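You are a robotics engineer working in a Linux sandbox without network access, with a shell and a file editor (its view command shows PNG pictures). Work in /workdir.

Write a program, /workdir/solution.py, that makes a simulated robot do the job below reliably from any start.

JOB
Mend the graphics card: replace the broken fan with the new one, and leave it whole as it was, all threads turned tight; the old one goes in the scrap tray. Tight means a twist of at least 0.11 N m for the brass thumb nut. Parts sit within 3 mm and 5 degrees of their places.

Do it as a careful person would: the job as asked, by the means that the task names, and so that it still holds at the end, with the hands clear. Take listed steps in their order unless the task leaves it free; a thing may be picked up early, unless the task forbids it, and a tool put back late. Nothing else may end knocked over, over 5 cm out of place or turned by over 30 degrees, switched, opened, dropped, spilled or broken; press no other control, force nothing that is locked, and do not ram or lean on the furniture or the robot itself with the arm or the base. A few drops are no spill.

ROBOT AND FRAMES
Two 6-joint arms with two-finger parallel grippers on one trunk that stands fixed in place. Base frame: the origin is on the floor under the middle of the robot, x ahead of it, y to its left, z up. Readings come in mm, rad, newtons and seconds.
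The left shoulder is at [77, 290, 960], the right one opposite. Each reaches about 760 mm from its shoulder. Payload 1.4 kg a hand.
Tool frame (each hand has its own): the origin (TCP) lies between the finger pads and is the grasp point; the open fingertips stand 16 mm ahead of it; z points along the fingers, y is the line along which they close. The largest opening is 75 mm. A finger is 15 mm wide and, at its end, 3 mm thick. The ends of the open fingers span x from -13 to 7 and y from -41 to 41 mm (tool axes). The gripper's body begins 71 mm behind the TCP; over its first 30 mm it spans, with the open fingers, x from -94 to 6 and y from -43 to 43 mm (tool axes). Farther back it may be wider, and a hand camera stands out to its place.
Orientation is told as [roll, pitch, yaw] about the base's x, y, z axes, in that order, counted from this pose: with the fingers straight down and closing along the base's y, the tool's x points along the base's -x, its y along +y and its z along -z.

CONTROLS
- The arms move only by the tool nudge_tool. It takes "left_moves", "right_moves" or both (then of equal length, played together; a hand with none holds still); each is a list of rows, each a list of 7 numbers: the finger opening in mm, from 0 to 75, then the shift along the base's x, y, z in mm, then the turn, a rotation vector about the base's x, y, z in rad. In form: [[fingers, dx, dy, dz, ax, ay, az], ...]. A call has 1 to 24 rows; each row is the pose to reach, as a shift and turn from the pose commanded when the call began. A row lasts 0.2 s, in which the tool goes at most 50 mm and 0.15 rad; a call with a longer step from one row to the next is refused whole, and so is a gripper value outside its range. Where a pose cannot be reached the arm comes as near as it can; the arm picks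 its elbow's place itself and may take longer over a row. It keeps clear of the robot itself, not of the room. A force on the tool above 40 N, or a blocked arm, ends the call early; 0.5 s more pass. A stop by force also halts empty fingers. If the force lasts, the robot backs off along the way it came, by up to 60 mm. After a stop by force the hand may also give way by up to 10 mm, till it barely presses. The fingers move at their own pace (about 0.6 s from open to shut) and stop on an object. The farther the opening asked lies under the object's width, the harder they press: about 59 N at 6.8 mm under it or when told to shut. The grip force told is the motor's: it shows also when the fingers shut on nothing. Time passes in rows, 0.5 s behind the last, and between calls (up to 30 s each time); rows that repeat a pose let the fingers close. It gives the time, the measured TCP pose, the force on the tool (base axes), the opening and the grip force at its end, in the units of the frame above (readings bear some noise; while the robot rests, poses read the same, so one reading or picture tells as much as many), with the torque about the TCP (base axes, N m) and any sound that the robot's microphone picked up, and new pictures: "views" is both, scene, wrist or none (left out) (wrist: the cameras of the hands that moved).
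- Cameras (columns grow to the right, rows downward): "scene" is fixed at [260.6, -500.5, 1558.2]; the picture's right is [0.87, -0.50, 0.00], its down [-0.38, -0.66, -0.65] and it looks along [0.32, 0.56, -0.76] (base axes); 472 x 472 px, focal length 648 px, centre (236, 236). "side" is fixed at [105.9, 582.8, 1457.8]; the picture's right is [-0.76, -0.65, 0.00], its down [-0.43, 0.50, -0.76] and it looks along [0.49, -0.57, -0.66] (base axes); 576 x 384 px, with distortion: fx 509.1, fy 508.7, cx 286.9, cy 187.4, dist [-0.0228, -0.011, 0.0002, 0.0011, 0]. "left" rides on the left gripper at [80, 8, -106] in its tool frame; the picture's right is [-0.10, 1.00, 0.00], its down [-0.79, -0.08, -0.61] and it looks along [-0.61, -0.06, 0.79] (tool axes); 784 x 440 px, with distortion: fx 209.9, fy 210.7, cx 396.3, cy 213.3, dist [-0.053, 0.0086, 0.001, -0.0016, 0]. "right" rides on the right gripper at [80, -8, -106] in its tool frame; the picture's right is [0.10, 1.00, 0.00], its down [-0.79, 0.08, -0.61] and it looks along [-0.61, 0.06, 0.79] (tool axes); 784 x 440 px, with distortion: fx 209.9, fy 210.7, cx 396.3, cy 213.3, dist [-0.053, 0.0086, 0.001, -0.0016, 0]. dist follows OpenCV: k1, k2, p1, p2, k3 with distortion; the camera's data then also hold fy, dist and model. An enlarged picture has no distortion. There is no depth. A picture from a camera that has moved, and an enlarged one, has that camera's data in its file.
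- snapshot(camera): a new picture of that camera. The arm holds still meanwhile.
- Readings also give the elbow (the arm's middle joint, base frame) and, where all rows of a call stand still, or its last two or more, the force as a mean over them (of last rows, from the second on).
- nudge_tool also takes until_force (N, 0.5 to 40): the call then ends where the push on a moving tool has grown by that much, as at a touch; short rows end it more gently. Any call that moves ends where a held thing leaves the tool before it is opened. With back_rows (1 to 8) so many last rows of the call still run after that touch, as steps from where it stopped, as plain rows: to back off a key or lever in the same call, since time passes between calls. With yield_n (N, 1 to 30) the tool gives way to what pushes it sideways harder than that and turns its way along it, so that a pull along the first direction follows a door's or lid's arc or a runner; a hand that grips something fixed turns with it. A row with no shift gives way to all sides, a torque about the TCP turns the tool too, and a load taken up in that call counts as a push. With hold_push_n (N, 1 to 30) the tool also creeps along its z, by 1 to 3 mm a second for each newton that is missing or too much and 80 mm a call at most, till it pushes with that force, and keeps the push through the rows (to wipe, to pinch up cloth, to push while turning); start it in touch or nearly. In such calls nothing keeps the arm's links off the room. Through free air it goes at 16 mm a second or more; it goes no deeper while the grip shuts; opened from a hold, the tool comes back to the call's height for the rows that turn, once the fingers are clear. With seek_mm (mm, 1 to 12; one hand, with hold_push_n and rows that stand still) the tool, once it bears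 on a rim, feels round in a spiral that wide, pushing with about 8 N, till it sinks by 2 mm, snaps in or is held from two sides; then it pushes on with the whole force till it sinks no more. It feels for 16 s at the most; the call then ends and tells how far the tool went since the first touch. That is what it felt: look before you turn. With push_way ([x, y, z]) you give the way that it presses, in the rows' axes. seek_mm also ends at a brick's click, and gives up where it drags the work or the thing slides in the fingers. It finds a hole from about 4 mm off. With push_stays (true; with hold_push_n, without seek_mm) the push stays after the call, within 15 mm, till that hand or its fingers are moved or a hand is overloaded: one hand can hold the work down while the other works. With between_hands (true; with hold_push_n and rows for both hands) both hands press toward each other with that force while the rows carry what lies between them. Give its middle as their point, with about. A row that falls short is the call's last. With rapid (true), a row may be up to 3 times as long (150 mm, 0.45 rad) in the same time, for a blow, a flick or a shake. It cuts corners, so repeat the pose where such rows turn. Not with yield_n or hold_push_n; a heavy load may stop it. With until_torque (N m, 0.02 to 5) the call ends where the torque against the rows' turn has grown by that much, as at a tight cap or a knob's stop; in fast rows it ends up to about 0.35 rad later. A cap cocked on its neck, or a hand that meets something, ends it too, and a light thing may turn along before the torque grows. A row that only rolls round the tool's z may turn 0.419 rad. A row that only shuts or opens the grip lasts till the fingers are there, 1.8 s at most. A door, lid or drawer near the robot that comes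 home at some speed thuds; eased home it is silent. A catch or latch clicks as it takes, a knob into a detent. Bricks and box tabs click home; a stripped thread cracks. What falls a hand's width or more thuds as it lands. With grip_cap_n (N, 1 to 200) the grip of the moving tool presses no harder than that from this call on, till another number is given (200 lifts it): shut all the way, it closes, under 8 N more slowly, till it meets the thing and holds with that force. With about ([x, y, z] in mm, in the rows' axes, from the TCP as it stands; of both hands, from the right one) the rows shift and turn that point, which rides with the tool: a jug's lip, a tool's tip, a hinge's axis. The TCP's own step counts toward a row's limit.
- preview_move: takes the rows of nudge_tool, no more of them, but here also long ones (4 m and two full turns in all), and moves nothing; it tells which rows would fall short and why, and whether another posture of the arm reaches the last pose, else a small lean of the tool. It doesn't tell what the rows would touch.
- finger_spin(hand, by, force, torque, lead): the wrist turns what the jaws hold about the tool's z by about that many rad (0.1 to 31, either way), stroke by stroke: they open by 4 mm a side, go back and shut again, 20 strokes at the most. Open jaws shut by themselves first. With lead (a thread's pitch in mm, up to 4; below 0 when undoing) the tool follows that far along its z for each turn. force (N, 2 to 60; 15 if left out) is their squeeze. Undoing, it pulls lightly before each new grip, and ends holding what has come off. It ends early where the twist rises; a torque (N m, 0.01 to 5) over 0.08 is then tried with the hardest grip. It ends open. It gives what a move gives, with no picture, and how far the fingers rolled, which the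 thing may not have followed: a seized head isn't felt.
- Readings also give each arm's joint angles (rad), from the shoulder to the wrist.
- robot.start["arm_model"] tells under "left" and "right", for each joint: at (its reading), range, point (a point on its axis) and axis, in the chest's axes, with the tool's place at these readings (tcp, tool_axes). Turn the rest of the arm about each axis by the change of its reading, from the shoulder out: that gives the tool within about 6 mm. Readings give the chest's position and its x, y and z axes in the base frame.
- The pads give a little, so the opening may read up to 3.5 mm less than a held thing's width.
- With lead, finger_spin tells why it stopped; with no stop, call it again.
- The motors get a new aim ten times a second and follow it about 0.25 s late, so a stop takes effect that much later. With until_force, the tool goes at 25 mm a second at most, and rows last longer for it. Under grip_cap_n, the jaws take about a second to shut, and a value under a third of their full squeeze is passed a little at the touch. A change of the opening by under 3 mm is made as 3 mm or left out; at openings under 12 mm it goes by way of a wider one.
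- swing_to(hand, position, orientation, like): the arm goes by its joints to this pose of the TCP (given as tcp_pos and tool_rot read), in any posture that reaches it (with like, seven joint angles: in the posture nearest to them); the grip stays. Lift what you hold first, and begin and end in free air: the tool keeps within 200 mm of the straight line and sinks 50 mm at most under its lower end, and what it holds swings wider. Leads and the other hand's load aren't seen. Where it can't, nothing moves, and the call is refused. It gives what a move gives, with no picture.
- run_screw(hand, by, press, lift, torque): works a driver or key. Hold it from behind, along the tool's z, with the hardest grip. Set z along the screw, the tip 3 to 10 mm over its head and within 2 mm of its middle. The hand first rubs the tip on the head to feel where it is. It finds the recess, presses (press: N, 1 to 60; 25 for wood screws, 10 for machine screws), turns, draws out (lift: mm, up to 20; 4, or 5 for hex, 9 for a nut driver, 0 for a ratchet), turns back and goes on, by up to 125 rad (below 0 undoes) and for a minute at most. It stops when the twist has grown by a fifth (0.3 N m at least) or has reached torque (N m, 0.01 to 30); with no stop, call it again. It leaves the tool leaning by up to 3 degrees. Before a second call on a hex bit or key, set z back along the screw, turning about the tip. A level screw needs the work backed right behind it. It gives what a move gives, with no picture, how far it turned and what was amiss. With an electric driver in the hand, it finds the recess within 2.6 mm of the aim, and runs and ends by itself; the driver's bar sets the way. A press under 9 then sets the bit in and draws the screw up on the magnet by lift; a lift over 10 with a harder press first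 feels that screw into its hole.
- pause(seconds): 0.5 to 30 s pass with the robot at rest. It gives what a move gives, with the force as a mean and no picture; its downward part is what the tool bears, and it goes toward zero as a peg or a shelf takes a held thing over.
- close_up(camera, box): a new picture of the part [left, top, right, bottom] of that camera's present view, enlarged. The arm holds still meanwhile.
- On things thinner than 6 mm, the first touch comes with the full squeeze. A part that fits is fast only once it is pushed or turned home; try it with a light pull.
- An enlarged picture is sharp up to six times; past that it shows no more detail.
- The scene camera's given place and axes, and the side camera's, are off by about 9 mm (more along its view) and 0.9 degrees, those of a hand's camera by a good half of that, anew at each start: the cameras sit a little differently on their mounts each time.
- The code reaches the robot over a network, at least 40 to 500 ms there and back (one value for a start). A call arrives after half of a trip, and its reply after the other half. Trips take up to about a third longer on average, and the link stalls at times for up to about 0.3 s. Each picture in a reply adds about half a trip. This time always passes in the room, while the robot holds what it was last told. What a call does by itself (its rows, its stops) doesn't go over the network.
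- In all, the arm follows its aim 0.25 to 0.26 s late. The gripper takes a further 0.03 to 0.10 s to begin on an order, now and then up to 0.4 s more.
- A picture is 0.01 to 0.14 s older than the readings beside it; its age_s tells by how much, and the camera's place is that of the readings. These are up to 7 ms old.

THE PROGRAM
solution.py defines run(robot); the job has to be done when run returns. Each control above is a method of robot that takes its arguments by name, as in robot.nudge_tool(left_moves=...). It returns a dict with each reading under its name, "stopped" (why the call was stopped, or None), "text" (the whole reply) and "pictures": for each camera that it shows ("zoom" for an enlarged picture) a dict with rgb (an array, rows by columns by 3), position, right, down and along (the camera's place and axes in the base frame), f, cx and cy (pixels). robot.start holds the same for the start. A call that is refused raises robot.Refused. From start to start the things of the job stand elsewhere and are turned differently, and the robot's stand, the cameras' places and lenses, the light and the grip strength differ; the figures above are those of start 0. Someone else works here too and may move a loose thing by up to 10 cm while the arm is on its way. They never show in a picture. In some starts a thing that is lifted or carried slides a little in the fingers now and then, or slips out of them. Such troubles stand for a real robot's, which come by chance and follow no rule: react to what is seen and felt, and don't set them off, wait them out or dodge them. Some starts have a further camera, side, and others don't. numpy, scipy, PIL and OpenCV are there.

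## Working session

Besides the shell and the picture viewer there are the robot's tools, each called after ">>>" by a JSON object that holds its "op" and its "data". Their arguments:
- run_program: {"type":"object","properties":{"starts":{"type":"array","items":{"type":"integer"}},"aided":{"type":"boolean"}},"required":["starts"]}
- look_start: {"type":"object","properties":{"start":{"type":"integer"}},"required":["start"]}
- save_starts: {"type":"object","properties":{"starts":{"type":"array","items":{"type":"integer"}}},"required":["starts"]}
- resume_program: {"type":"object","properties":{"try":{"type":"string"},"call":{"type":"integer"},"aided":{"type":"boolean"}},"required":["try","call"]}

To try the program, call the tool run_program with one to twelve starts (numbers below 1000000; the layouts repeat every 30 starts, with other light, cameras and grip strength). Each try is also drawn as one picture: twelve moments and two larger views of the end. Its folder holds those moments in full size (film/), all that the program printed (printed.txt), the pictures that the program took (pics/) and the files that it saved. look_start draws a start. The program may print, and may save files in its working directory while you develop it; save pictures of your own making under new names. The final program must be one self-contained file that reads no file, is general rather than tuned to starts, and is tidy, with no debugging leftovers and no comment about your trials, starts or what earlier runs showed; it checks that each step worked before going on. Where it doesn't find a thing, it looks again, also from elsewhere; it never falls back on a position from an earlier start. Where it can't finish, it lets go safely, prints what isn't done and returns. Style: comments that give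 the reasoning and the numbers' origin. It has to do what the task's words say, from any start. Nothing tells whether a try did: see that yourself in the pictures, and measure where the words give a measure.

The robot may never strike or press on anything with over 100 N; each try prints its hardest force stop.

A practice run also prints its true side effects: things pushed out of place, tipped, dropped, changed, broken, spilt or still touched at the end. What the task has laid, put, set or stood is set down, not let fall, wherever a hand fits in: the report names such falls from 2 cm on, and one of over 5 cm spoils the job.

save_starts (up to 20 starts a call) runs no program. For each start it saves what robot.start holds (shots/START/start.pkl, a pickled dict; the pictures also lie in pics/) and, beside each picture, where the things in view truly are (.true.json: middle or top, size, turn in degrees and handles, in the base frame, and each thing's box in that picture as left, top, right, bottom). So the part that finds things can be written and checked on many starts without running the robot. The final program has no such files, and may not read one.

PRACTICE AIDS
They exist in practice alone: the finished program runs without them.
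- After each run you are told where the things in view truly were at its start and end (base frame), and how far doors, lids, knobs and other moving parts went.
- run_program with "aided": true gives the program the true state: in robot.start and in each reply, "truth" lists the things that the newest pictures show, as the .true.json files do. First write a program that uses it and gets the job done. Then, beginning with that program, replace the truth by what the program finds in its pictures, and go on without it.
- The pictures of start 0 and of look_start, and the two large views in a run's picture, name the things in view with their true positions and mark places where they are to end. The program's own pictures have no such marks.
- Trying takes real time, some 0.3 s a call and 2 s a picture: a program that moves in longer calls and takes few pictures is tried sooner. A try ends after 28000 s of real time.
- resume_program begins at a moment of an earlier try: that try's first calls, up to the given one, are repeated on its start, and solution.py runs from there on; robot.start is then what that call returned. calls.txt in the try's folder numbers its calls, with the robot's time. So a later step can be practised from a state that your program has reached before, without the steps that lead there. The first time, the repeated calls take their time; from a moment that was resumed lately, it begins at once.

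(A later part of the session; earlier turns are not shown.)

```bash
cd /workdir; cat src/30_table.py src/40_hands.py
```

```text
# ---------------------------------------------------------------- the table

class Ground:
    """The table seen from above: where the mat is, and how far the view over it is open."""
    CELL, CORNER = 2.5, np.array([100, -560])
    GRID = np.dstack([*(np.mgrid[:320, :500] * CELL + CORNER[:, None, None]), np.zeros((320, 500))])

    # Beyond the mat anything may stand, and the leaflet does. It rises 265 mm as it leans back
    # about 100, and the same steep slope is kept from the things on the mat.
    SLOPE = 2.5

    def __init__(self):
        self.mat, self.open = np.zeros((2, 320, 500), np.uint8)
        self.room = self.beyond = np.zeros((320, 500), np.float32)

    def cells(self, points):
        cells = np.round((np.asarray(points)[..., :2] - self.CORNER) / self.CELL).astype(int)
        return tuple(np.clip(cells, 0, np.array(self.mat.shape) - 1).T)

    def colours(self, view, z):
        """Which cells of the plane at height z a view shows, and their red, green and blue as
        logarithms relative to the mat's, which takes out the lamps' and the camera's cast."""
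        points = apply(inv(view.pose), self.GRID + [0, 0, z])
        shown = view.shows(points)
        colours = np.log(view.sample(view.project(points), view.image) + 8)
        middle = shown & (abs(self.GRID[..., :2] - [430, 50]) < [130, 250]).all(-1)  # mostly mat
        if middle.sum() < 1000:
            middle = shown
        samples = colours[middle] if middle.any() else np.zeros((1, 3))
        blueness = samples[:, 2] - samples[:, 0]
        samples = samples[blueness >= np.median(blueness) - 0.1]  # drops the floor and the table
        mat = np.median(samples - samples[:, 1:2], 0) + np.median(samples[:, 1])
        return shown, np.moveaxis(colours - mat, -1, 0)

    def seeds(self, view, thing):
        """The places where a view shows most of this thing's colour, best first."""
        z = thing.lying(0, 0, 0)[2, 3] + thing.mark[2]
        shown, colours = self.colours(view, z)
        size = int(thing.patch / self.CELL) | 1
        amount = cv2.GaussianBlur((shown & thing.tint(*colours)).astype(np.float32), (0, 0), size / 3)
        peaks = (amount > 0.06) & (amount >= cv2.dilate(amount, np.ones((size, size))))
        if thing.pose is not None:  # what has been seen before is moved or rolls only so far
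            peaks &= thing.distance(self.GRID) < 200
        return (self.GRID[peaks] + [0, 0, z])[np.argsort(-amount[peaks])]

    def add(self, view, things):
        """Take in the mat that a view shows: the largest patch of its colour, in light or shade,
        together with what is known to lie on it."""
        shown, (red, green, blue) = self.colours(view, TABLE)
        blueness = cv2.GaussianBlur(blue - red, (0, 0), 1.5)
        plain = shown & (blueness > -0.04) & (blueness < 0.15) & (green > -1)  # table and paper: under -0.06
        plain = cv2.morphologyEx(plain.astype(np.uint8), cv2.MORPH_OPEN, np.ones((7, 7)))
        for thing in things:
            plain |= thing.distance(self.GRID) < 20
        outlines = cv2.findContours(plain, cv2.RETR_EXTERNAL, cv2.CHAIN_APPROX_NONE)[0]
        if not outlines:
            return
        outline = max(outlines, key=cv2.contourArea)
        cv2.fillPoly(self.mat, [cv2.convexHull(outline)], 1)
        eye = tuple(int(v) for v in self.cells(view.pose[:3, 3])[::-1])
        for point in outline[:, 0]:  # nothing tall stands between the eye and the mat that it sees
            cv2.line(self.open, eye, tuple(int(v) for v in point), 1, 2)
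        self.open[self.GRID[..., 0] < 300] = 1  # where the arms themselves stand
        self.room = cv2.distanceTransform(self.mat & self.open, cv2.DIST_L2, 5) * self.CELL
        self.beyond = cv2.distanceTransform(1 - self.open, cv2.DIST_L2, 5) * self.CELL

    def headroom(self, points, things, margin):
        """How far the lowest of these points is above what stands within margin of it."""
        beyond = self.beyond[self.cells(points)]
        tops = np.where(beyond > 0, TABLE + self.SLOPE * (beyond + margin), 0)
        for thing in things:
            top = thing.pose[2, 3] + thing.high[2]
            tops = np.maximum(tops, top - self.SLOPE * np.maximum(thing.distance(points) - margin, 0))
        return (points[:, 2] - tops).min()

    def free(self, thing, pose, others, margin):
        """Whether the thing would lie on the mat here, that far from its edge and the others."""
        points = apply(pose, thing.underside())
        return (self.room[self.cells(points)].min() > margin
                and all(other.distance(points).min() > margin for other in others))

    def places(self, near):
        """Places on the mat, 15 mm apart, the nearest first."""
        places = self.GRID[::6, ::6, :2][self.room[::6, ::6] > 30]
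        return places[np.argsort(np.linalg.norm(places - near[:2], axis=1))]


# ---------------------------------------------------------------- seeing and handling

# Slack for Arm.settle: sideways, height, tilt and heading.
ROUGH, FINE = (2, 3, 2 * DEG, 3 * DEG), (0.7, 1.2, 1 * DEG, 1.5 * DEG)
LEANS = np.array([0, 12, 22, 32, 40]) * DEG  # beyond 40 degrees the camera would touch the table
HOVER = 60       # a thing is first looked at from so far above the grip
CLEARANCE = 12   # kept while travelling: four times what the tool strays from its path
ELBOW_ROOM = 25  # kept round what is put down, for the fingers that take it again


def along_ray(eye, pose, point, z):
    """The pose, slid along the line of sight to one of its points till that is at height z."""
    ray = apply(pose, point) - eye
    return at(*(ray * ((z - eye[2]) / ray[2] - 1))) @ pose


class Bench:
    """The two arms, what they know of the table, and how they move things about on it."""

    def __init__(self, robot):
        link = Link(robot)
        self.left, self.right = self.arms = [Arm(link, side) for side in ("left", "right")]
        self.room_cameras = [Camera(link, name) for name in ("scene", "side") if name in robot.start["pictures"]]
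        self.card, self.tray, self.ground = Card(), Tray("scrap tray"), Ground()
        self.things = [self.card, self.tray, *self.card.parts]
        self.parked = []

    def lying(self, but=None):
        """What lies about by itself."""
        return [thing for thing in self.things
                if thing.pose is not None and thing.in_hand is None and not thing.fitted and thing is not but]

    # ---- seeing

    def view_of(self, camera, thing, points):
        """A close-up, without what is held in front of the thing or lies on it."""
        view = camera.close_up(points)
        covers = [(arm.held, arm.pose @ arm.held.in_hand) for arm in self.arms if arm.held not in (None, thing)]
        if thing in (self.card, self.tray) and thing.pose is not None:
            covers += [(other, other.pose) for other in self.lying(thing) if thing.distance(other.pose[:3, 3]) == 0]
        for other, pose in covers:
            view = view.without(other.covers(view, inv(view.pose) @ pose))
        return view

    def is_good_fan(self, thing, place):
        """The card's good fan looks just like the new one, and must never be taken for it."""
        card = self.card
        return (thing is card.new_fan and card.pose is not None
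                and np.linalg.norm(place[:2] - apply(card.pose, card.mark)[:2]) < 32)

    def match(self, view, thing, poses, span):
        """The thing's fit near any of these poses, or None."""
        spread = (span, span, span, thing.leeway, thing.leeway, 0.1)
        guesses = [inv(view.pose) @ pose for pose in poses]
        fit = search(view, thing.edges, guesses, spread, span, 1.5 if span < 10 else 3, 3 if span < 10 else 6)
        if thing.recognised(fit) and not self.is_good_fan(thing, (view.pose @ fit.pose)[:3, 3]):
            return fit

    def guesses(self, view, thing, pose):
        """This pose turned every way about the thing's mark, and at other heights on the same
        line of sight: the arm may be off, or the thing may have fallen on another."""
        count = max(1, round(thing.period / (10 * DEG)))
        turns = thing.period * (np.arange(count) - count // 2) / count
        mark, z = at(*thing.mark), apply(pose, thing.mark)[2]
        return [along_ray(view.pose[:3, 3], pose @ mark @ at(yaw=turn) @ inv(mark), thing.mark, z + lift)
                for turn in turns for lift in (0, 16, 32, -16)]

    def note(self, arm, thing, fit):
        """Take in a sighting by a hand's camera."""
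        if not isinstance(thing, (Nut, Tray)):  # these show their tilt too poorly to learn from
            arm.learn(thing, fit)
        pose = arm.camera.pose @ fit.pose
        if isinstance(thing, Nut) and abs(pose[2, 3] - TABLE - thing.height) < 6:
            # So small a thing shows its distance less well than the table's height is known.
            pose = along_ray(arm.camera.pose[:3, 3], pose, thing.middle, TABLE + thing.height / 2)
        thing.put(pose)

    def scan(self, camera, view, thing):
        """Look for a thing wherever a wide view shows its colour."""
        span, size = 10 + thing.patch / 4, np.linalg.norm(np.subtract(thing.body(), thing.mark), axis=1).max()
        seeds = [seed for seed in self.ground.seeds(view, thing) if not self.is_good_fan(thing, seed)]
        if isinstance(thing, Nut):
            others = [nut for nut in self.card.nuts if nut is not thing and not nut.missing]
            seeds = [seed for seed in seeds if all(nut.distance(seed) > 8 for nut in others)]
        for seed in seeds[:5]:
            reach = size + span
            close = self.view_of(camera, thing, seed + corners((-reach, -reach, 0), (reach, reach, 0)))
            pose = at(*seed, 0 if thing.pose is None else yaw_of(thing.pose)) @ inv(at(*thing.mark))
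            fit = self.match(close, thing, self.guesses(close, thing, pose), span)
            if fit:
                if isinstance(camera, HandCamera) and not isinstance(thing, (Nut, Tray)):
                    camera.arm.learn(thing, fit)
                pose = along_ray(camera.pose[:3, 3], camera.pose @ fit.pose, (0, 0, 0), TABLE + thing.height)
                thing.put(level(pose))
                return True
        return False

    def locate(self, arm, thing, stray=np.inf):
        """Look at a thing from near. If it is not about where it was, plans made for it are void."""
        thing = self.card if thing.fitted else thing
        before = thing.pose
        view = self.view_of(arm.camera, thing, apply(before, thing.body(10)))
        fit = self.match(view, thing, [before @ at(yaw=turn) for turn in (0, -0.06, 0.06)], 7.5)
        if not fit:
            view = self.view_of(arm.camera, thing, apply(before, thing.body(33)))
            fit = self.match(view, thing, self.guesses(view, thing, before), 33)
        if not fit:
            thing.missing = True
            self.scan(arm.camera, arm.camera.snapshot(), thing)
            raise Trouble(f"the {thing.name} is not where it was")
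        self.note(arm, thing, fit)
        if np.linalg.norm(apply(thing.pose, thing.body()) - apply(before, thing.body()), axis=1).max() > stray:
            raise Trouble(f"the {thing.name} has moved")

    def viewpoints(self, arm):
        """High and near the robot, clear of anything on the table: first one that looks out over
        the mat, then the parking place, which looks down on its near side, then two more."""
        s = 1 if arm is self.left else -1
        return [at(x, s * y, z, -s * yaw) @ frame(rot([0, -lean, 0])) @ DOWN for x, y, z, yaw, lean in
                ((350, 300, 1000, 0.55, 0.7), (270, 360, 950, 0.3, 0), (350, 130, 1000, 0.1, 0.55),
                 (360, 150, 950, 0.6, 0.1))]

    def look_round(self, arm, viewpoint, wanted):
        self.travel(arm, viewpoint, 75)
        view = arm.camera.snapshot()
        for thing in wanted:
            if thing.missing or (thing is self.card and not arm.taught):
                self.scan(arm.camera, view, thing)
                view.pose = arm.camera.pose
        if arm.taught:  # before that, the view's direction is some degrees off
            self.ground.add(view, [thing for thing in self.lying() if not thing.missing])

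    def find(self, wanted):
        """Look for those of these things that are missing, from everywhere there is to look."""
        for arm in self.arms:
            for viewpoint in self.viewpoints(arm):
                if any(thing.missing for thing in wanted):
                    self.look_round(arm, viewpoint, wanted)
        for thing in wanted:
            for camera in self.room_cameras:
                if thing.missing:
                    self.park_both()
                    self.scan(camera, camera.snapshot(), thing)
            if thing.missing:
                raise Trouble(f"the {thing.name} is nowhere to be seen")

    def look_in_hand(self, arm, view=None):
        """Measure how the held thing sits in the fingers, and tell whether it was recognised."""
        thing, pose = arm.held, arm.pose @ arm.held.in_hand
        view = view or arm.camera.close_up(apply(pose, thing.body(10)))
        # The pads leave it free to slide along them and to swivel about the line between them.
        swivels = [arm.pose @ frame(rot([0, angle, 0]), (0, 0, 10)) @ at(z=-10) @ thing.in_hand
                   for angle in (0, -0.15, 0.15, -0.3, 0.3)]
        fit = self.match(view, thing, [pose], 4.5) or self.match(view, thing, swivels, 15)
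        if fit:
            seen = arm.camera.seat @ fit.pose
            if isinstance(thing, Nut):  # its depth between the fingers is known better than it is seen
                seen = along_ray(arm.camera.seat[:3, 3], seen, thing.middle, apply(thing.in_hand, thing.middle)[2])
            thing.in_hand = seen
        return bool(fit)

    # ---- planning

    def strain(self, arm, pose, thing):
        """How awkward a tool pose is for taking or leaving a thing; infinite out of reach. The
        unit is one degree of lean, and a millimetre of lacking room counts as four."""
        stretches = [arm.chain.stretch(at(z=z) @ pose) for z in (0, HOVER)]
        roll, lean = abs(arm.chain.roll(pose)), tilt_of(pose @ DOWN)
        if max(stretches) > 0.975 or min(stretches) < 0.45 or roll + 0.6 * lean > 1.8:
            return np.inf
        fingers, body = (apply(pose, points) for points in hand_points(thing.opening))
        tip, others = apply(pose, (0, 0, FINGER_TIP)), self.lying(thing)
        beside = [other for other in others if other.distance(tip) > 0]
        room = min(self.ground.headroom(body, others, 8), self.ground.headroom(fingers, beside, 4))
        cost = lean / DEG + 4 * roll ** 2 + 300 * max(0, max(stretches) - 0.93) + 4 * max(0, 5 - room)
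        if isinstance(thing, Fan) and self.card.distance(tip) == 0:  # only the long sides have room
            cost += 1000 * (1 - abs(pose[:3, 1] @ self.card.pose[:3, 1]))
        return cost

    def plan(self, thing, start, goals, arms, leans=LEANS):
        """The easiest way to take a thing from start to one of goals: (strain, arm, grip, goal)."""
        best = (np.inf, None, None, None)
        for arm, way, lean in itertools.product(arms, range(thing.ways), leans):
            grip = thing.grip(2 * np.pi * way / thing.ways, lean)
            taking = self.strain(arm, start @ grip, thing)
            for goal in goals if taking < best[0] else ():
                total = taking + self.strain(arm, goal @ grip, thing)
                if total < best[0]:
                    best = (total, arm, grip, goal)
        return best

    def spots(self, thing, near, yaws):
        """Poses at which the thing can lie on the mat, the nearest first."""
        others = self.lying(thing)
        for place in self.ground.places(near):
            for yaw in yaws:
                pose = thing.lying(*place, yaw)
                if self.ground.free(thing, pose, others, ELBOW_ROOM):
                    yield pose

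    # ---- moving

    def travel(self, arm, goal, opening=None):
        """Up, over and down, and no higher than need be, so that what slips falls a short way."""
        for other in self.arms:
            if other is not arm and other not in self.parked:
                self.park(other)
        self.parked = [other for other in self.arms if other is not arm]
        points = np.concatenate(hand_points(arm.gap if opening is None else opening))
        if arm.held:
            points = np.r_[points, apply(arm.held.in_hand, arm.held.underside())]
        path, rises = [arm.pose], []
        for pose in arm.line(goal, 25)[:-1]:
            bearing, excess = arm.chain.bearing(pose[:3, 3]), max(0, arm.chain.stretch(pose) - 0.975)
            path.append(at(*(-excess * arm.chain.length * np.array([np.cos(bearing), np.sin(bearing)]))) @ pose)
        path.append(goal)
        for pose in path:
            low = apply(pose, points)
            # A loose part that has been moved unseen stands up to 20 mm high.
            room = min(self.ground.headroom(low, self.lying(), CLEARANCE), low[:, 2].min() - TABLE - 20)
            rises.append(max(0, (1 if arm.held else 3) * CLEARANCE - room))
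        over = [at(z=max(rises[max(0, k - 1):k + 2])) @ pose for k, pose in enumerate(path)]
        climb = arm.line(over[0], 15) + over[:1] * 2 if rises[0] > 3 else []  # the arm cuts corners
        arm.follow(climb + over[1:] + arm.line(goal, 15, over[-1]), opening)

    def park(self, arm):
        was_parked, self.parked = self.parked, self.arms
        try:
            self.travel(arm, self.viewpoints(arm)[1], None if arm.held else 75)
        finally:
            self.parked = was_parked
        self.parked = [*was_parked, arm]

    def park_both(self):
        for arm in self.arms:
            if arm not in self.parked:
                self.park(arm)

    def hold(self, arm, thing):
        """Check that the shut fingers are on the thing, and from now on count it as held."""
        if not self.grips(arm, thing):
            raise Trouble(f"the fingers shut to {arm.gap} mm, which is not the {thing.name}")
        arm.held, thing.in_hand, thing.fitted = thing, inv(arm.pose) @ thing.pose, False

    @staticmethod
    def grips(arm, thing):
        return -3.5 < arm.gap - thing.width < 2.5  # the pads give up to 3.5 mm

    def pick(self, arm, thing, grip):
        self.travel(arm, at(z=HOVER) @ thing.pose @ grip, thing.opening)
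        self.locate(arm, thing)
        high, low = (at(z=z) @ thing.pose @ grip for z in (HOVER - 15, thing.depth + 9))
        arm.follow(arm.line(high, 15) + arm.line(low, 10, high))
        self.locate(arm, thing, stray=12)
        arm.settle(at(z=thing.depth + 9) @ thing.pose @ grip, ROUGH)
        arm.move(thing.pose @ grip, 4)
        self.locate(arm, thing, stray=6)
        arm.settle(thing.pose @ grip, FINE)
        arm.fingers(0)
        self.hold(arm, thing)
        arm.move(at(z=24) @ arm.pose, 3)  # slowly, and far enough to clear any pins

    def let_go(self, arm):
        thing = arm.held
        thing.put(arm.pose @ thing.in_hand)
        arm.held = thing.in_hand = None
        arm.fingers(min(thing.opening, thing.width + 14))

    def set_down(self, arm, goal):
        """Lower the held thing till it stands at goal, and only then let go of it."""
        thing = arm.held
        self.travel(arm, at(z=30) @ goal @ inv(thing.in_hand))
        self.look_in_hand(arm)
        # The joints are soft: 5 mm too far presses with about 4 N.
        near, pressed = (at(z=z) @ goal @ inv(thing.in_hand) for z in (8, -5))
        arm.follow(arm.line(near, 8) + arm.line(pressed, 2.5, near))
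        if apply(arm.pose @ thing.in_hand, thing.underside())[:, 2].min() > goal[2, 3] - thing.height + 6:
            self.ground.room[self.ground.cells(apply(goal, thing.underside()))] = 0
            raise Trouble(f"something is in the way of the {thing.name}")
        self.let_go(arm)
        thing.put(level(thing.pose, goal[2, 3]))
        arm.move(at(z=HOVER - 10) @ arm.pose)

    def put_aside(self, arm):
        """Set the held thing down on the best of the free spots nearby."""
        thing, here = arm.held, arm.pose @ arm.held.in_hand
        yaws = yaw_of(here) + np.array([0, -30, 30, -60, 60, -90, 90]) * DEG
        rated = ((self.strain(arm, spot @ inv(thing.in_hand), thing)
                  + 0.2 * np.linalg.norm(spot[:2, 3] - here[:2, 3]), spot)
                 for spot in self.spots(thing, here[:3, 3], yaws))
        choice = list(itertools.islice((pair for pair in rated if pair[0] < np.inf), 150))
        if not choice:
            raise Trouble(f"there is no room for the {thing.name}")
        self.set_down(arm, min(choice, key=lambda pair: pair[0])[1])

    def fetch(self, thing, goals, arms, leans=LEANS):
        """Take a thing so that one of these arms can bring it to one of goals; gives the arm and
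        the goal. If no one grip does, it is first moved to where both arms reach with ease."""
        strain, arm, grip, goal = self.plan(thing, thing.pose, goals, arms, leans)
        if strain > 150:  # out of reach, or the hand would not fit in
            yaws = np.arange(0, thing.period or 1, 30 * DEG)
            relays = []
            for spot in itertools.islice(self.spots(thing, np.array([340, 0]), yaws), 0, 200, 7):
                turned = [spot @ at(yaw=2 * np.pi * way / thing.ways) for way in range(thing.ways)]
                first = self.plan(thing, thing.pose, turned if thing.period < 4 else [spot], self.arms)
                if first[0] < np.inf:
                    relays.append((first[0] + self.plan(thing, first[3], goals, arms, leans)[0], *first[1:]))
            relay = min(relays, key=lambda way: way[0], default=(np.inf,))
            if relay[0] < strain:
                self.pick(relay[1], thing, relay[2])
                self.set_down(relay[1], relay[3])
                strain, arm, grip, goal = self.plan(thing, thing.pose, goals, arms, leans)
        if strain == np.inf:
            raise Trouble(f"the {thing.name} is out of reach")
        self.pick(arm, thing, grip)
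        return arm, goal

    def recover(self):
        """After a trouble: empty the hands, lift them clear, and find what has gone astray."""
        for arm in self.arms:
            thing = arm.held
            if thing and not self.grips(arm, thing):
                fell = arm.pose @ thing.in_hand
                self.let_go(arm)
                thing.put(thing.lying(fell[0, 3], fell[1, 3], yaw_of(fell)))
                thing.missing = True
            if arm not in self.parked:
                opening = None if arm.held else min(75, arm.gap + 16)
                arm.move(at(z=30) @ arm.pose, 5, opening)
                for thing in self.things:
                    if thing.missing and thing.pose is not None:
                        self.scan(arm.camera, arm.camera.snapshot(), thing)
            if arm.held:
                self.put_aside(arm)
        self.find([thing for thing in self.things if thing.missing])
```

```bash
cd /workdir; cat src/50_job.py; cat b.sh f.sh; cat dev/hooks.py
```

```text
# ---------------------------------------------------------------- the job

STROKE = 4.0           # the wrist's roll allows 4.2 rad about a vertical axis
ROLL_FRICTION = 0.075  # the twist that is read while the wrist turns freely
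TIGHT = 0.18           # 0.11 N m are asked; the rest covers the friction's spread and the noise


class Repair(Bench):
    """The steps of the repair. Each can be begun again after a trouble."""

    def __init__(self, robot):
        super().__init__(robot)
        self.home = None  # where the card lay, if it had to be moved
        self.counter_drag = np.zeros(2)

    def survey(self):
        wanted = [self.card, self.card.new_fan, self.tray]
        self.park_both()
        for arm in self.arms:
            if not arm.camera.calibrate():
                self.travel(arm, self.viewpoints(arm)[3])
                if not arm.camera.calibrate():
                    raise Trouble(f"the {arm.side} camera does not show the fingers")
        for thing in wanted:
            thing.missing = thing.pose is None
        for arm in self.arms[::-1]:
            for viewpoint in self.viewpoints(arm)[:2]:
                self.look_round(arm, viewpoint, wanted)
        self.find(wanted)

    # ---- the card's place

    def workable(self, pose):
        """Whether the left hand can turn all round both studs of a card that lies here. The nuts
        need the hand upright, and that reaches only about 470 mm from the arm's foot."""
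        arm, others = self.left, self.lying(self.card)
        hand = np.concatenate(hand_points(Nut.opening))
        for nut in self.card.nuts:
            poses = [self.over_nut(nut, roll, pose) for roll in np.linspace(-STROKE / 2, STROKE / 2, 7)]
            if not 0.5 < arm.chain.stretch(poses[3]) < 0.96:
                return False
            if self.ground.headroom(np.concatenate([apply(p, hand) for p in poses]), others, CLEARANCE) < 5:
                return False
        return True

    def bring_card_near(self):
        card, arm = self.card, self.left
        if not self.workable(card.pose):
            yaws = yaw_of(card.pose) + np.array([0, -20, 20, -45, 45]) * DEG
            spots = self.spots(card, card.pose[:3, 3], yaws)
            # 15 mm more than it takes allows for where the card comes to lie.
            goals = [spot for spot in spots if self.workable(spot) and self.workable(at(15) @ spot)][:12]
            arm, goal = self.fetch(card, goals, self.arms)
            self.home = level(card.pose, goal[2, 3]) if self.home is None else self.home
            self.set_down(arm, goal)
        # Views of the card from widely different postures calibrate the arm for the fine work.
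        for x, z, roll in ((0, 100, 0), (-50, 60, -1.5), (50, 60, 1.5)):
            place = card.pose @ at(x, 0, z)
            self.travel(self.left, at(*place[:3, 3], self.left.chain.bearing(place[:3, 3]) + roll) @ DOWN)
            self.locate(self.left, card)

    def put_card_back(self):
        if self.home is not None:
            self.set_down(*self.fetch(self.card, [self.home], self.arms))

    # ---- parts on the card

    def look_on_card(self, part, pose=None):
        """See the card and a part over it in one picture, so that the arm's errors drop out.
        Gives the part's pose."""
        arm, card = self.left, self.card
        if pose is None:
            pose = arm.pose @ part.in_hand if arm.held else card.pose @ part.seat
        view = arm.camera.close_up(np.r_[apply(card.pose, card.body(5)), apply(pose, part.body(5))])
        if arm.held:
            seen = arm.pose @ part.in_hand if self.look_in_hand(arm, view) else None
        else:
            fit = self.match(view, part, [pose], 7.5)
            seen = view.pose @ fit.pose if fit else None
        if seen is not None:
            view = view.without(part.covers(view, inv(view.pose) @ seen))
            fit = self.match(view, card, [level(card.pose) @ at(yaw=turn) for turn in (0, -0.05, 0.05)], 7.5)
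            if fit:
                card.put(view.pose @ fit.pose)
                return seen
        self.locate(arm, card, stray=4)
        raise Trouble(f"the {part.name} is not seen clearly on the card")

    def seats(self, part):
        """The poses in which a part fits the card. The shroud goes on the way it came off."""
        ways = 1 if part is self.card.shroud else part.ways
        return [part.seat @ at(yaw=2 * np.pi * way / ways) for way in range(ways)]

    def gauge(self, nut, seat):
        """Stand the held nut on the shroud, beside its stud. Its distance from the camera, which
        so small a thing shows poorly, is then that of the shroud."""
        arm, card = self.left, self.card

        def beside(z):
            return card.pose @ at(0, 19, z) @ seat @ inv(nut.in_hand)  # the fingers clear the stud by 4 mm

        self.travel(arm, beside(nut.clear + 14))
        self.look_on_card(nut)
        arm.move(beside(nut.clear + 4))
        arm.settle(beside(nut.clear + 4), ROUGH)
        arm.move(beside(-6), 2)
        self.look_on_card(nut)
        seen = inv(card.pose) @ arm.pose @ nut.in_hand
        eye = apply(inv(card.pose), arm.camera.pose[:3, 3])
        nut.in_hand = inv(arm.pose) @ card.pose @ along_ray(eye, seen, nut.middle, nut.height / 2)

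    def lower_onto_pins(self, part, depth):
        """Fetch a part and lower it over its pins, till it stands depth above its seat."""
        arm, card = self.left, self.card
        _, goal = self.fetch(part, [card.pose @ seat for seat in self.seats(part)], [arm], LEANS[:1])
        seat = inv(card.pose) @ goal
        # The pins' chamfers catch about 1.3 mm; the heading may use 0.5 mm of that at the ends.
        slack = np.array([0.6, 1.5, 1.5 * DEG, 0.5 / part.high[0] if part.period else 0.1])

        def above(z, shift=0):
            return at(*(shift * arm.pose[:2, 0])) @ card.pose @ seat @ at(z=z) @ inv(part.in_hand)

        if isinstance(part, Nut):
            self.gauge(part, seat)
        self.travel(arm, above(part.clear + 16))
        self.look_on_card(part)
        taken = part.in_hand
        arm.move(above(part.clear + 6), 6)
        for shift in (0, 0, 0.8, -0.8, 0):  # the camera is least sure along its line of sight
            for _ in range(8):
                self.look_on_card(part)
                slid = untwist(inv(taken) @ part.in_hand)
                if np.linalg.norm(slid[3:5]) > 6 * DEG or (not part.period and np.linalg.norm(slid[:3]) > 2):
                    raise Trouble(f"the {part.name} has slid in the fingers")
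                if not arm.settle(above(part.clear + 2.5, shift), slack, apply(part.in_hand, (0, 0, -part.height)), 2):
                    break
            # Straight down from where it is, so that the joints that swing sideways stay stuck.
            arm.move(at(z=above(depth - 5)[2, 3] - arm.pose[2, 3]) @ arm.pose, 1.2)
            self.look_on_card(part)
            if (inv(card.pose @ seat) @ arm.pose @ part.in_hand)[2, 3] < depth + 1.7:
                return
            arm.move(at(z=5) @ arm.pose, 2)
        raise Trouble(f"the {part.name} does not go onto its pins")

    def fit(self, part):
        arm, card = self.left, self.card
        self.lower_onto_pins(part, 0)
        self.let_go(arm)
        arm.move(at(z=28) @ arm.pose, 5)
        part.fitted = True
        try:
            seen = self.look_on_card(part)
            off = min((untwist(inv(card.pose @ seat) @ seen) for seat in self.seats(part)), key=lambda d: abs(d[5]))
            if np.linalg.norm(off[:3]) > 2 or np.linalg.norm(off[3:]) > 3 * DEG:
                part.put(seen)
                raise Trouble(f"the {part.name} does not sit right")
        except Trouble:
            part.fitted = False
            raise

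    def take_off(self, part):
        arm = self.left
        if part.fitted and isinstance(part, Nut):
            self.unscrew(part)
        elif part.fitted or self.card.distance(apply(part.pose, part.underside())).min() < 5:
            self.fetch(part, [part.pose], [arm], LEANS[:1])
        if arm.held:
            self.put_aside(arm)

    def scrap_old_fan(self):
        fan, tray = self.card.old_fan, self.tray

        def middle(yaw):
            return at(*apply(tray.pose, (0, 0, tray.floor + fan.height)), yaw)

        arm, goal = self.fetch(fan, [middle(yaw) for yaw in np.arange(12) * 30 * DEG], self.arms)
        self.travel(arm, at(z=40) @ goal @ inv(fan.in_hand))
        self.locate(arm, tray)
        self.set_down(arm, middle(yaw_of(goal)))
        self.locate(arm, fan)
        if tray.distance(apply(fan.pose, fan.body(3))).max() > 0:
            raise Trouble("the broken fan is not inside the tray")

    # ---- the nuts

    def over_nut(self, nut, roll, card_pose=None):
        """The tool's pose on a nut on its stud, turned so far from the arm's bearing."""
        top = (self.card.pose if card_pose is None else card_pose) @ nut.seat @ at(z=nut.rise)
        return top @ nut.grip(self.left.chain.bearing(top[:3, 3]) + roll - yaw_of(top), 0)

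    def measure_rise(self, nut, lift=0):
        """Where the line of sight to the nut's middle passes its stud tells how high it stands."""
        seen = self.look_on_card(nut, self.card.pose @ nut.seat @ at(z=nut.rise + lift))
        to_seat = inv(self.card.pose @ nut.seat @ at(*nut.middle))
        eye, middle = apply(to_seat, [self.left.camera.pose[:3, 3], apply(seen, nut.middle)])
        ray = middle - eye
        return eye[2] - ray[2] * (eye[:2] @ ray[:2]) / (ray[:2] @ ray[:2])

    def begin_stroke(self, nut, roll):
        """Bring the open fingers round the nut at this roll, and see how high the nut stands."""
        arm, goal = self.left, self.over_nut(nut, roll)
        if np.linalg.norm(gap_between(goal, arm.pose)[:3]) < 12:
            # The fingertips are only 6 mm over the shroud, so they swing back 5 mm higher.
            rolls = np.linspace(arm.chain.roll(arm.pose), roll, 13)
            back = [at(z=5) @ self.over_nut(nut, r) for r in rolls]
            arm.follow(back + [at(z=2) @ goal, goal], nut.opening, rapid=True)
            rise = self.measure_rise(nut)
            # A stroke ends some mm off its start and drags the card; the next one aims against that.
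            dragged = (self.over_nut(nut, roll) - goal)[:2, 3]
            self.counter_drag = np.clip(self.counter_drag - 0.7 * dragged, -4, 4)
        else:
            self.travel(arm, at(z=30) @ goal, nut.opening)
            self.locate(arm, self.card)
            arm.settle(at(z=30) @ self.over_nut(nut, roll), ROUGH)
            arm.move(self.over_nut(nut, roll), 5)
            rise = self.measure_rise(nut)
        nut.rise = np.clip(nut.rise, rise - 2, rise + 2)  # counting turns is finer than the picture
        arm.settle(self.over_nut(nut, roll), (1.2, 1.5, 1.5 * DEG, 3 * DEG))

    def turn_nut(self, nut, angle, press=0.0):
        """Turn about the stud with shut fingers, following the thread and aiming press mm lower."""
        arm, stud, start = self.left, self.card.pose @ nut.seat, self.left.pose
        climb = nut.pitch / (2 * np.pi)
        turns = np.linspace(0, angle, int(abs(angle) / 0.23) + 3)[1:]
        poses = [at(*(abs(turn) / STROKE * self.counter_drag)) @ stud @ at(z=turn * climb - press, yaw=turn)
                 @ inv(stud) @ start for turn in turns]
        arm.follow(poses, 0 if arm.opening else None, rapid=True)
        if not self.grips(arm, nut):
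            raise Trouble(f"the fingers are not on the {nut.name}")
        nut.rise = np.clip(nut.rise + climb * (arm.chain.roll(arm.pose) - arm.chain.roll(start)), 0, nut.thread)

    def lifts_off(self, nut):
        """Try a light pull: either the nut leaves its stud, or the card's end comes along."""
        arm, held = self.left, self.left.pose
        arm.move(at(z=9) @ held, 1.5)
        lift = arm.pose[2, 3] - held[2, 3]
        rise = self.measure_rise(nut, lift)
        if rise < nut.thread + lift / 2:
            arm.move(held, 1.5)
            self.card.put(level(self.card.pose))
            return False
        nut.put(self.card.pose @ nut.seat @ at(z=rise))
        self.hold(arm, nut)
        arm.move(at(z=10) @ arm.pose, 3)
        return True

    def unscrew(self, nut):
        self.counter_drag = np.zeros(2)
        for _ in range(16):  # the thread takes ten strokes of 0.5 mm
            self.begin_stroke(nut, -STROKE / 2)
            self.turn_nut(nut, STROKE)
            if nut.rise > nut.thread - 0.4 and self.lifts_off(nut):
                return
        raise Trouble(f"the {nut.name} does not come off")

    def screw_on(self, nut):
        arm, self.counter_drag = self.left, np.zeros(2)
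        if not nut.fitted:
            self.lower_onto_pins(nut, nut.thread)
            arm.held = nut.in_hand = None
            nut.fitted, nut.rise = True, nut.thread
        else:
            self.begin_stroke(nut, STROKE / 2)
        for _ in range(16):
            while (rest := arm.chain.roll(arm.pose) + STROKE / 2) > 0.15:
                # A tight nut takes the card round with it, so the last of the thread goes in short steps.
                free = (nut.rise - 0.05) * 2 * np.pi / nut.pitch
                self.turn_nut(nut, -min(rest, max(free, 0.15)), press=1 if free > 0.15 else 0)
                if arm.felt_twist(1) > ROLL_FRICTION + 0.07 and self.tighten(nut):
                    arm.move(at(z=30) @ arm.pose, 5, nut.opening)
                    return
            self.begin_stroke(nut, STROKE / 2)
        raise Trouble(f"the {nut.name} does not come tight")

    def tighten(self, nut):
        """Twist till the nut bears TIGHT; false if it turns freely after all.

        A step of 0.04 rad winds the soft wrist up by 0.3 N m at most, which spares the thread. The
        mat holds the card with only 0.15 to 0.3 N m, and with more when the hand presses on it."""
        for press in (0, 4, 4, 8, 8, 8, 12, 12, 12):
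            self.turn_nut(nut, -0.04, press)
            twist = self.left.felt_twist(4) - ROLL_FRICTION
            if not 0.06 < twist < TIGHT:
                return twist >= TIGHT
        raise Trouble(f"the {nut.name} bears only {twist:.2f} N m")

    # ---- all of it

    def steps(self):
        card = self.card
        return [("find the card, the new fan and the tray", self.survey),
                ("bring the card within reach", self.bring_card_near),
                *((f"take off the {part.name}", functools.partial(self.take_off, part))
                  for part in (*card.nuts, card.shroud)),
                ("put the broken fan in the scrap tray", self.scrap_old_fan),
                *((f"fit the {part.name}", functools.partial(self.fit, part))
                  for part in (card.new_fan, card.shroud)),
                *((f"screw on the {nut.name}", functools.partial(self.screw_on, nut)) for nut in card.nuts),
                ("put the card back", self.put_card_back),
                ("take the hands clear", self.park_both)]

    def attempt(self, name, step):
        for tries in range(6):
            try:
                if tries:
                    self.recover()
                step()
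                return True
            except Trouble as why:
                print(f"Trying to {name}: {why}.")
        return False

    def give_up(self):
        """Put down what is held and take the hands clear, as far as that can be done."""
        for thing in self.things:
            thing.missing = False
        self.attempt("let go", lambda: (self.recover(), self.park_both()))


def run(robot):
    repair = Repair(robot)
    steps = repair.steps()
    for done, (name, step) in enumerate(steps):
        if not repair.attempt(name, step):
            repair.give_up()
            print("Not done:", "; ".join(name for name, _ in steps[done:]))
            return
    print("The fan is replaced, both nuts are tight, and the broken fan is in the scrap tray.")
#!/bin/bash
# b.sh [dev file] [run folder prefix, call]  : development build
cd /workdir; cat src/*.py dev/hooks.py > solution.py
[ -n "$1" ] && [ "$1" != - ] && cat dev/$1.py >> solution.py
if [ -n "$2" ]; then python3 - "$2" "$3" >> solution.py <<'P'
import pickle,sys,glob,base64
ck=pickle.load(open(glob.glob(f'/workdir/runs/{sys.argv[1]}*')[0]+'/ck.pkl','rb')); n=int(sys.argv[2]); name,b=ck[n]
print(f'RESUME[0]=({n},{name!r},{base64.b64encode(b)!r})')
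P
fi
python3 -c "import ast;ast.parse(open('solution.py').read())"; wc solution.py
#!/bin/bash
grep -v "fit \|travelled\|settle" runs/$1/trace.txt | cut -c1-${2:-165}

# ---- development hooks
import pickle, time, zlib, base64, io, traceback
LOG=[]; TRUTH={}; CK={}; BASE=[0]; VERB=1
np.set_printoptions(suppress=True,linewidth=200,precision=2)
def show(six): return (np.array(six)*[1,1,1,57.3,57.3,57.3]).round(1)
def now(): return LOG and next((l[2]['time_s'] for l in LOG[::-1] if 'time_s' in l[2]),0)
def P(*a): print(f'[{BASE[0]+len(LOG)} {now()}]',*a,file=TRACE,flush=True)
TRACE=open('trace.txt','w')
_call=Link.call
def _logged(self,name,**kw):
    t0=time.time(); o=_call(self,name,**kw); kw['real']=(t0,time.time())
    slim=dict(o); slim['pictures']={n:{k:v for k,v in p.items() if k!='rgb'} for n,p in (o.get('pictures') or {}).items()}
    LOG.append((name,kw,slim))
    for t in o.get('truth') or []:
        if 'centre' in t: TRUTH.setdefault(t['name'],{})[BASE[0]+len(LOG)]=TRUTH.get(t['name'],{}).get(BASE[0]+len(LOG),[])+[t]
    ex=[l for l in o['text'].split('\n') if name!='close_up' and name!='snapshot' and not l.startswith(('left_','right_','chest','time','left joints allow','right joints allow'))]
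    if o.get('stopped') or ex: P('   reply',o.get('stopped'),ex)
    return o
Link.call=_logged
def truth(thing):
    n={'card':'fan shroud' if JOB[0].card.shroud.fitted else 'graphics card','shroud':'fan shroud'}.get(thing.name,'brass thumb nut' if isinstance(thing,Nut) else thing.name)
    d=TRUTH.get(n); 
    if not d: return ''
    k=max(d); return f'truth@{k} '+' '.join(str([*[int(x) for x in t['centre']],int(t['yaw']),t['tilt']]) for t in d[k])
def pshow(p): return np.r_[p[:3,3],yaw_of(p)/DEG,tilt_of(p)/DEG].round(1)
_view=HandCamera.view
def _view2(self,reply):
    v=_view(self,reply); LOG[-1][1].update(pose=v.pose,X=self.seat,gap=self.arm.gap,tool=self.arm.pose,fits=[]); v.log=LOG[-1][1]; return v
HandCamera.view=_view2
_search=search
def search(view,model,guesses,spread,span,step,keep=3):
    t=time.time(); f=_search(view,model,guesses,spread,span,step,keep); th=model.__self__
    ok=th.recognised(f); mid=guesses[len(guesses)//2] if len(guesses)>5 else guesses[0]
    P(f'     fit {th.name[-12:]} span {span} n {f.count}/{f.shown.sum()} {f.share:.2f}','' if ok else 'FAIL',show(untwist(inv(mid)@f.pose)),f'{time.time()-t:.1f}s')
    if hasattr(view,'log'): view.log['fits'].append(dict(name=th.name,pose=f.pose,guess=mid,edges=f.edges.points,agreed=f.agreed,shown=f.shown,ok=ok,fitted=[p.fitted for p in JOB[0].card.parts]))
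    return f
def wrap_(cls,name,before=None,after=None):
    f=getattr(cls,name)
    def g(self,*a,**k):
        if before: before(self,*a,**k)
        r=f(self,*a,**k)
        if after: after(self,r,*a,**k)
        return r
    setattr(cls,name,g)
def state(a): return f"F {a.reading('contact_force')} T {a.reading('wrist_torque')} gap {a.gap} lead {np.degrees(a.lead).round(1)}"
wrap_(HandCamera,'calibrate',after=lambda s,r:P('  hand-eye',s.name,r,show(untwist(inv(s.seat_as_told)@s.seat))))
wrap_(Bench,'scan',after=lambda s,r,c,v,t:P('  scan',c.name,t.name,r,pshow(t.pose) if r else '',truth(t)))
wrap_(Bench,'note',after=lambda s,r,a,t,f:P('   saw',t.name,pshow(t.pose),'learnt' if a.landmark is t else '',truth(t)))
wrap_(Bench,'pick',before=lambda s,a,t,g:P('  pick',a.side,t.name,'lean',round(tilt_of(g@DOWN)/DEG),'roll',round(a.chain.roll(t.pose@g),2),'stretch',round(a.chain.stretch(t.pose@g),3),'strain',round(s.strain(a,t.pose@g,t))),after=lambda s,r,a,t,g:P('  picked',pshow(a.pose@t.in_hand),state(a)))
wrap_(Bench,'set_down',before=lambda s,a,g:P('  set_down',a.side,a.held.name,pshow(g)))
wrap_(Bench,'let_go',before=lambda s,a:P('  let_go',pshow(a.pose@a.held.in_hand),state(a)))
wrap_(Bench,'travel',after=lambda s,r,a,g,o=None:P('   travelled',a.side,g[:3,3].round(),'miss',show(gap_between(g,a.pose))))
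wrap_(Arm,'settle',after=lambda s,r,g,sl,p=(0,0,0),*a,**k:P('   settle',r,show(gap_between(g@at(*p),s.pose@at(*p)))))
wrap_(Repair,'measure_rise',after=lambda s,r,n,*a:P('   rise',round(r,2),'pred',round(n.rise,2),'stud',(s.card.pose@n.seat)[:2,3].round(1),'yaw',pshow(s.card.pose)[3:],'cd',s.counter_drag.round(1),truth(n)))
wrap_(Arm,'felt_twist',after=lambda s,r,n:n>1 and P('   twist',round(r,3)))
wrap_(Repair,'turn_nut',after=lambda s,r,*a,**k:P('   turned',np.array([*a[1:],*k.values()]),'rise',round(a[0].rise,2),'roll',round(s.left.chain.roll(s.left.pose),2),state(s.left)))
wrap_(Repair,'look_on_card',after=lambda s,r,p,q=None:q is None and P('   on card',p.name[-12:],show(untwist(inv(s.card.pose@p.seat)@r)),truth(p)))
JOB=[None]
class _P(pickle.Pickler):
    def persistent_id(self,o):
        if isinstance(o,type) and globals().get(o.__name__) is o: return ('class',o.__name__)
        if o is JOB[0].left.link.robot: return ('robot',0)
        if isinstance(o,np.ndarray) and o.shape[:2] in((440,784),(443,784),(472,472),(384,576)): return ('none',0)
def checkpoint(name):
    b=io.BytesIO(); _P(b).dump(JOB[0]); CK[BASE[0]+len(LOG)]=(name,zlib.compress(b.getvalue())); P('CHECKPOINT',name)
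def restore(text,robot):
    class U(pickle.Unpickler):
        def persistent_load(self,p): return {'class':lambda:globals()[p[1]],'robot':lambda:robot,'none':lambda:None}[p[0]]()
    return U(io.BytesIO(zlib.decompress(base64.b64decode(text)))).load()
def save(): pickle.dump(LOG,open('log.pkl','wb')); pickle.dump(CK,open('ck.pkl','wb'))
_attempt=Repair.attempt; SKIP=[None]; STOP=[None]; _print=print
class Enough(BaseException): pass
def _attempt2(self,name,step):
    if SKIP[0] and SKIP[0]!=name: return True
    SKIP[0]=None; checkpoint(name)
    if STOP[0] and STOP[0] in name: raise Enough()
    def traced():
        try: step()
        except Trouble as w: P('TROUBLE',w); raise
    return _attempt(self,name,traced)
Repair.attempt=_attempt2
_init=Repair.__init__; RESUME=[None]
def _init2(self,robot):
    if RESUME[0]:
        BASE[0],SKIP[0],text=RESUME[0]; self.__dict__.update(restore(text,robot).__dict__); self.left.link.readings=robot.start if 'left_tcp_pos' in robot.start else self.left.link.readings
    else: _init(self,robot)
    JOB[0]=self
Repair.__init__=_init2
_run=run
def run(robot):
    t=time.time()
    try: _run(robot)
    except Enough: pass
    except Exception: traceback.print_exc(file=TRACE); print(traceback.format_exc()[-900:])
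    finally: save(); print('calls',len(LOG),'sim',now(),'real',round(time.time()-t))
```

```bash
cd /workdir; ls runs | tail -12; ./f.sh 020_start0 175 | grep -n "CHECKPOINT\|TROUBLE" ; cat dev/o2.py | head -60
```

```text
018_start21
018_start3
019_start0
019_start14
019_start21
019_start3
020_start0
020_start14
020_start21
020_start3
020_start5
020_start7
1:[0 []] CHECKPOINT find the card, the new fan and the tray
8:[20 31.8] CHECKPOINT bring the card within reach
19:[43 79.5] CHECKPOINT take off the thumb nut at the card's end
45:[115 255.9] CHECKPOINT take off the thumb nut by the bracket
71:[164 399.4] CHECKPOINT take off the shroud
79:[179 427.9] CHECKPOINT put the broken fan in the scrap tray
109:[246 545.4] TROUBLE the shroud is not where it was
123:[275 588.0] CHECKPOINT screw on the thumb nut at the card's end
194:[426 842.3] TROUBLE the thumb nut at the card's end bears only 0.18 N m
265:[547 994.6] TROUBLE the thumb nut at the card's end bears only 0.14 N m
267:[554 1008.5] TROUBLE the card is not where it was
268:[555 1014.8] TROUBLE the left arm cannot reach [602. -46. 840.]
269:[556 1018.1] TROUBLE the left arm cannot reach [602. -46. 840.]
270:[557 1021.5] TROUBLE the left arm cannot reach [602. -46. 840.]
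271:[557 1021.5] CHECKPOINT let go
import pickle,sys,glob,time,numpy as np
exec(''.join(open(f).read() for f in sorted(glob.glob('/workdir/src/*.py'))))
np.set_printoptions(suppress=True,linewidth=190,precision=2)
def load(run):
    import glob
    return pickle.load(open(glob.glob(f'/workdir/runs/{run}*')[0]+'/log.pkl','rb'))
def rp(o,side):
    r,p,y=o[side+'_tool_rot']; return frame(rot([0,0,y])@rot([0,p,0])@rot([r,0,0]),o[side+'_tcp_pos'])@DOWN
def exact(L,side='left'):
    st=L[0][2]; ch=Chain(st['arm_model'][side],st['chest position']); C=rp(st,side); out=[]
    rq=lambda o:ch.inverse(rp(o,side),np.array(o[side+'_joint angles'])[Chain.JOINTS])[0]
    q=rq(st); c=q
    for i,(n,k,o) in enumerate(L):
        if n!='nudge_tool' or side+'_moves' not in k: continue
        r=k[side+'_moves'][-1]; C=frame(rot(r[4:])@C[:3,:3],C[:3,3]+r[1:4]); q1=rq(o)
        if o['stopped']: C=rp(o,side)
        c1=ch.inverse(C,q1)[0]; out.append(dict(i=i,n=len(k[side+'_moves']),q0=q,q1=q1,c0=c,c1=c1,o=o,k=k)); q,c=q1,c1
    return ch,out
from PIL import Image, ImageDraw
def view(L,i,hide=True):
    n,k,o=L[i]; v=View(list(o['pictures'].values())[0]); v.pose=k['pose']
    if hide: v=v.without(np.max([v.area(apply(inv(k['X']),o)) for o in finger_outlines(k['gap'])],0))
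    v.k=k; v.truth=o.get('truth'); return v
def ortho(v,T,z,ur,vr,s=6,grid=10,gain=1.5):
    """T: thing->camera"""
    u,w=np.meshgrid(np.arange(ur[0],ur[1],1/s),np.arange(vr[1],vr[0],-1/s))
    P=apply(T,np.stack([u,w,0*u+z],-1)); im=cv2.remap(v.rgb,v.project(P).astype(np.float32),None,cv2.INTER_CUBIC)
    im=Image.fromarray((255*np.clip(im/255*gain,0,1)**.8).astype(np.uint8)); d=ImageDraw.Draw(im)
    for x in range(int(np.ceil(ur[0]/grid))*grid,ur[1],grid):
        d.text(((x-ur[0])*s-6,0),str(x),fill=(255,255,0))
        for y in range(int(np.ceil(vr[0]/grid))*grid,vr[1],grid):
            px,py=(x-ur[0])*s,(vr[1]-y)*s; d.line([px-2,py,px+2,py],fill=(255,0,255)); d.line([px,py-2,px,py+2],fill=(255,0,255))
    for y in range(int(np.ceil(vr[0]/grid))*grid,vr[1],grid): d.text((0,(vr[1]-y)*s-5),str(y),fill=(255,255,0))
    return im
def overlay(v,fits,gain=1.4,scale=1):
    im=Image.fromarray((255*np.clip(v.rgb/255*gain,0,1)**.8).astype(np.uint8))
    if scale!=1: im=im.resize((int(im.width*scale),int(im.height*scale)),Image.LANCZOS)
    d=ImageDraw.Draw(im)
    for f in fits:
        sp=(v.project(apply(f.pose,f.edges.points))+.5)*scale-.5
        for p,a,s in zip(sp,f.agreed,f.shown):
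            if s: d.ellipse([p[0]-1,p[1]-1,p[0]+1,p[1]+1],fill=(0,255,0) if a else (255,0,0))
    return im
def sheet(ims,cols,out='/workdir/m.png',scale=1):
    if scale!=1: ims=[i.resize((int(i.width*scale),int(i.height*scale)),Image.LANCZOS) for i in ims]
    w=max(i.width for i in ims);h=max(i.height for i in ims); S=Image.new('RGB',(w*cols,h*-(-len(ims)//cols)))
    for k,i in enumerate(ims): S.paste(i,((k%cols)*w,(k//cols)*h))
    S.save(out)
def show(six): return (np.array(six)*[1,1,1,57.3,57.3,57.3]).round(2)
from scipy.optimize import least_squares
def bundle(views,poses,model,p,free,reaches=(5,3,2,2),fixpose=False,spread=(20,20,20,.1,.1,.1)):
    """model(p,eye,k)->Edges ; point count must not depend on p"""
    p=dict(p)
    for reach in reaches:
        data=[]
        for k,(v,T) in enumerate(zip(views,poses)):
            eye=inv(T)[:3,3]; n,f,g,s=match_edges(v,model(p,eye,k).moved(T),reach); data.append((eye,n,f,g))
        def res(x):
            q=dict(p); q.update({a:p[a]+x[i] for i,a in enumerate(free)}); r=[x[:len(free)]*.02]
            for k,(v,T,(eye,n,f,g)) in enumerate(zip(views,poses,data)):
```

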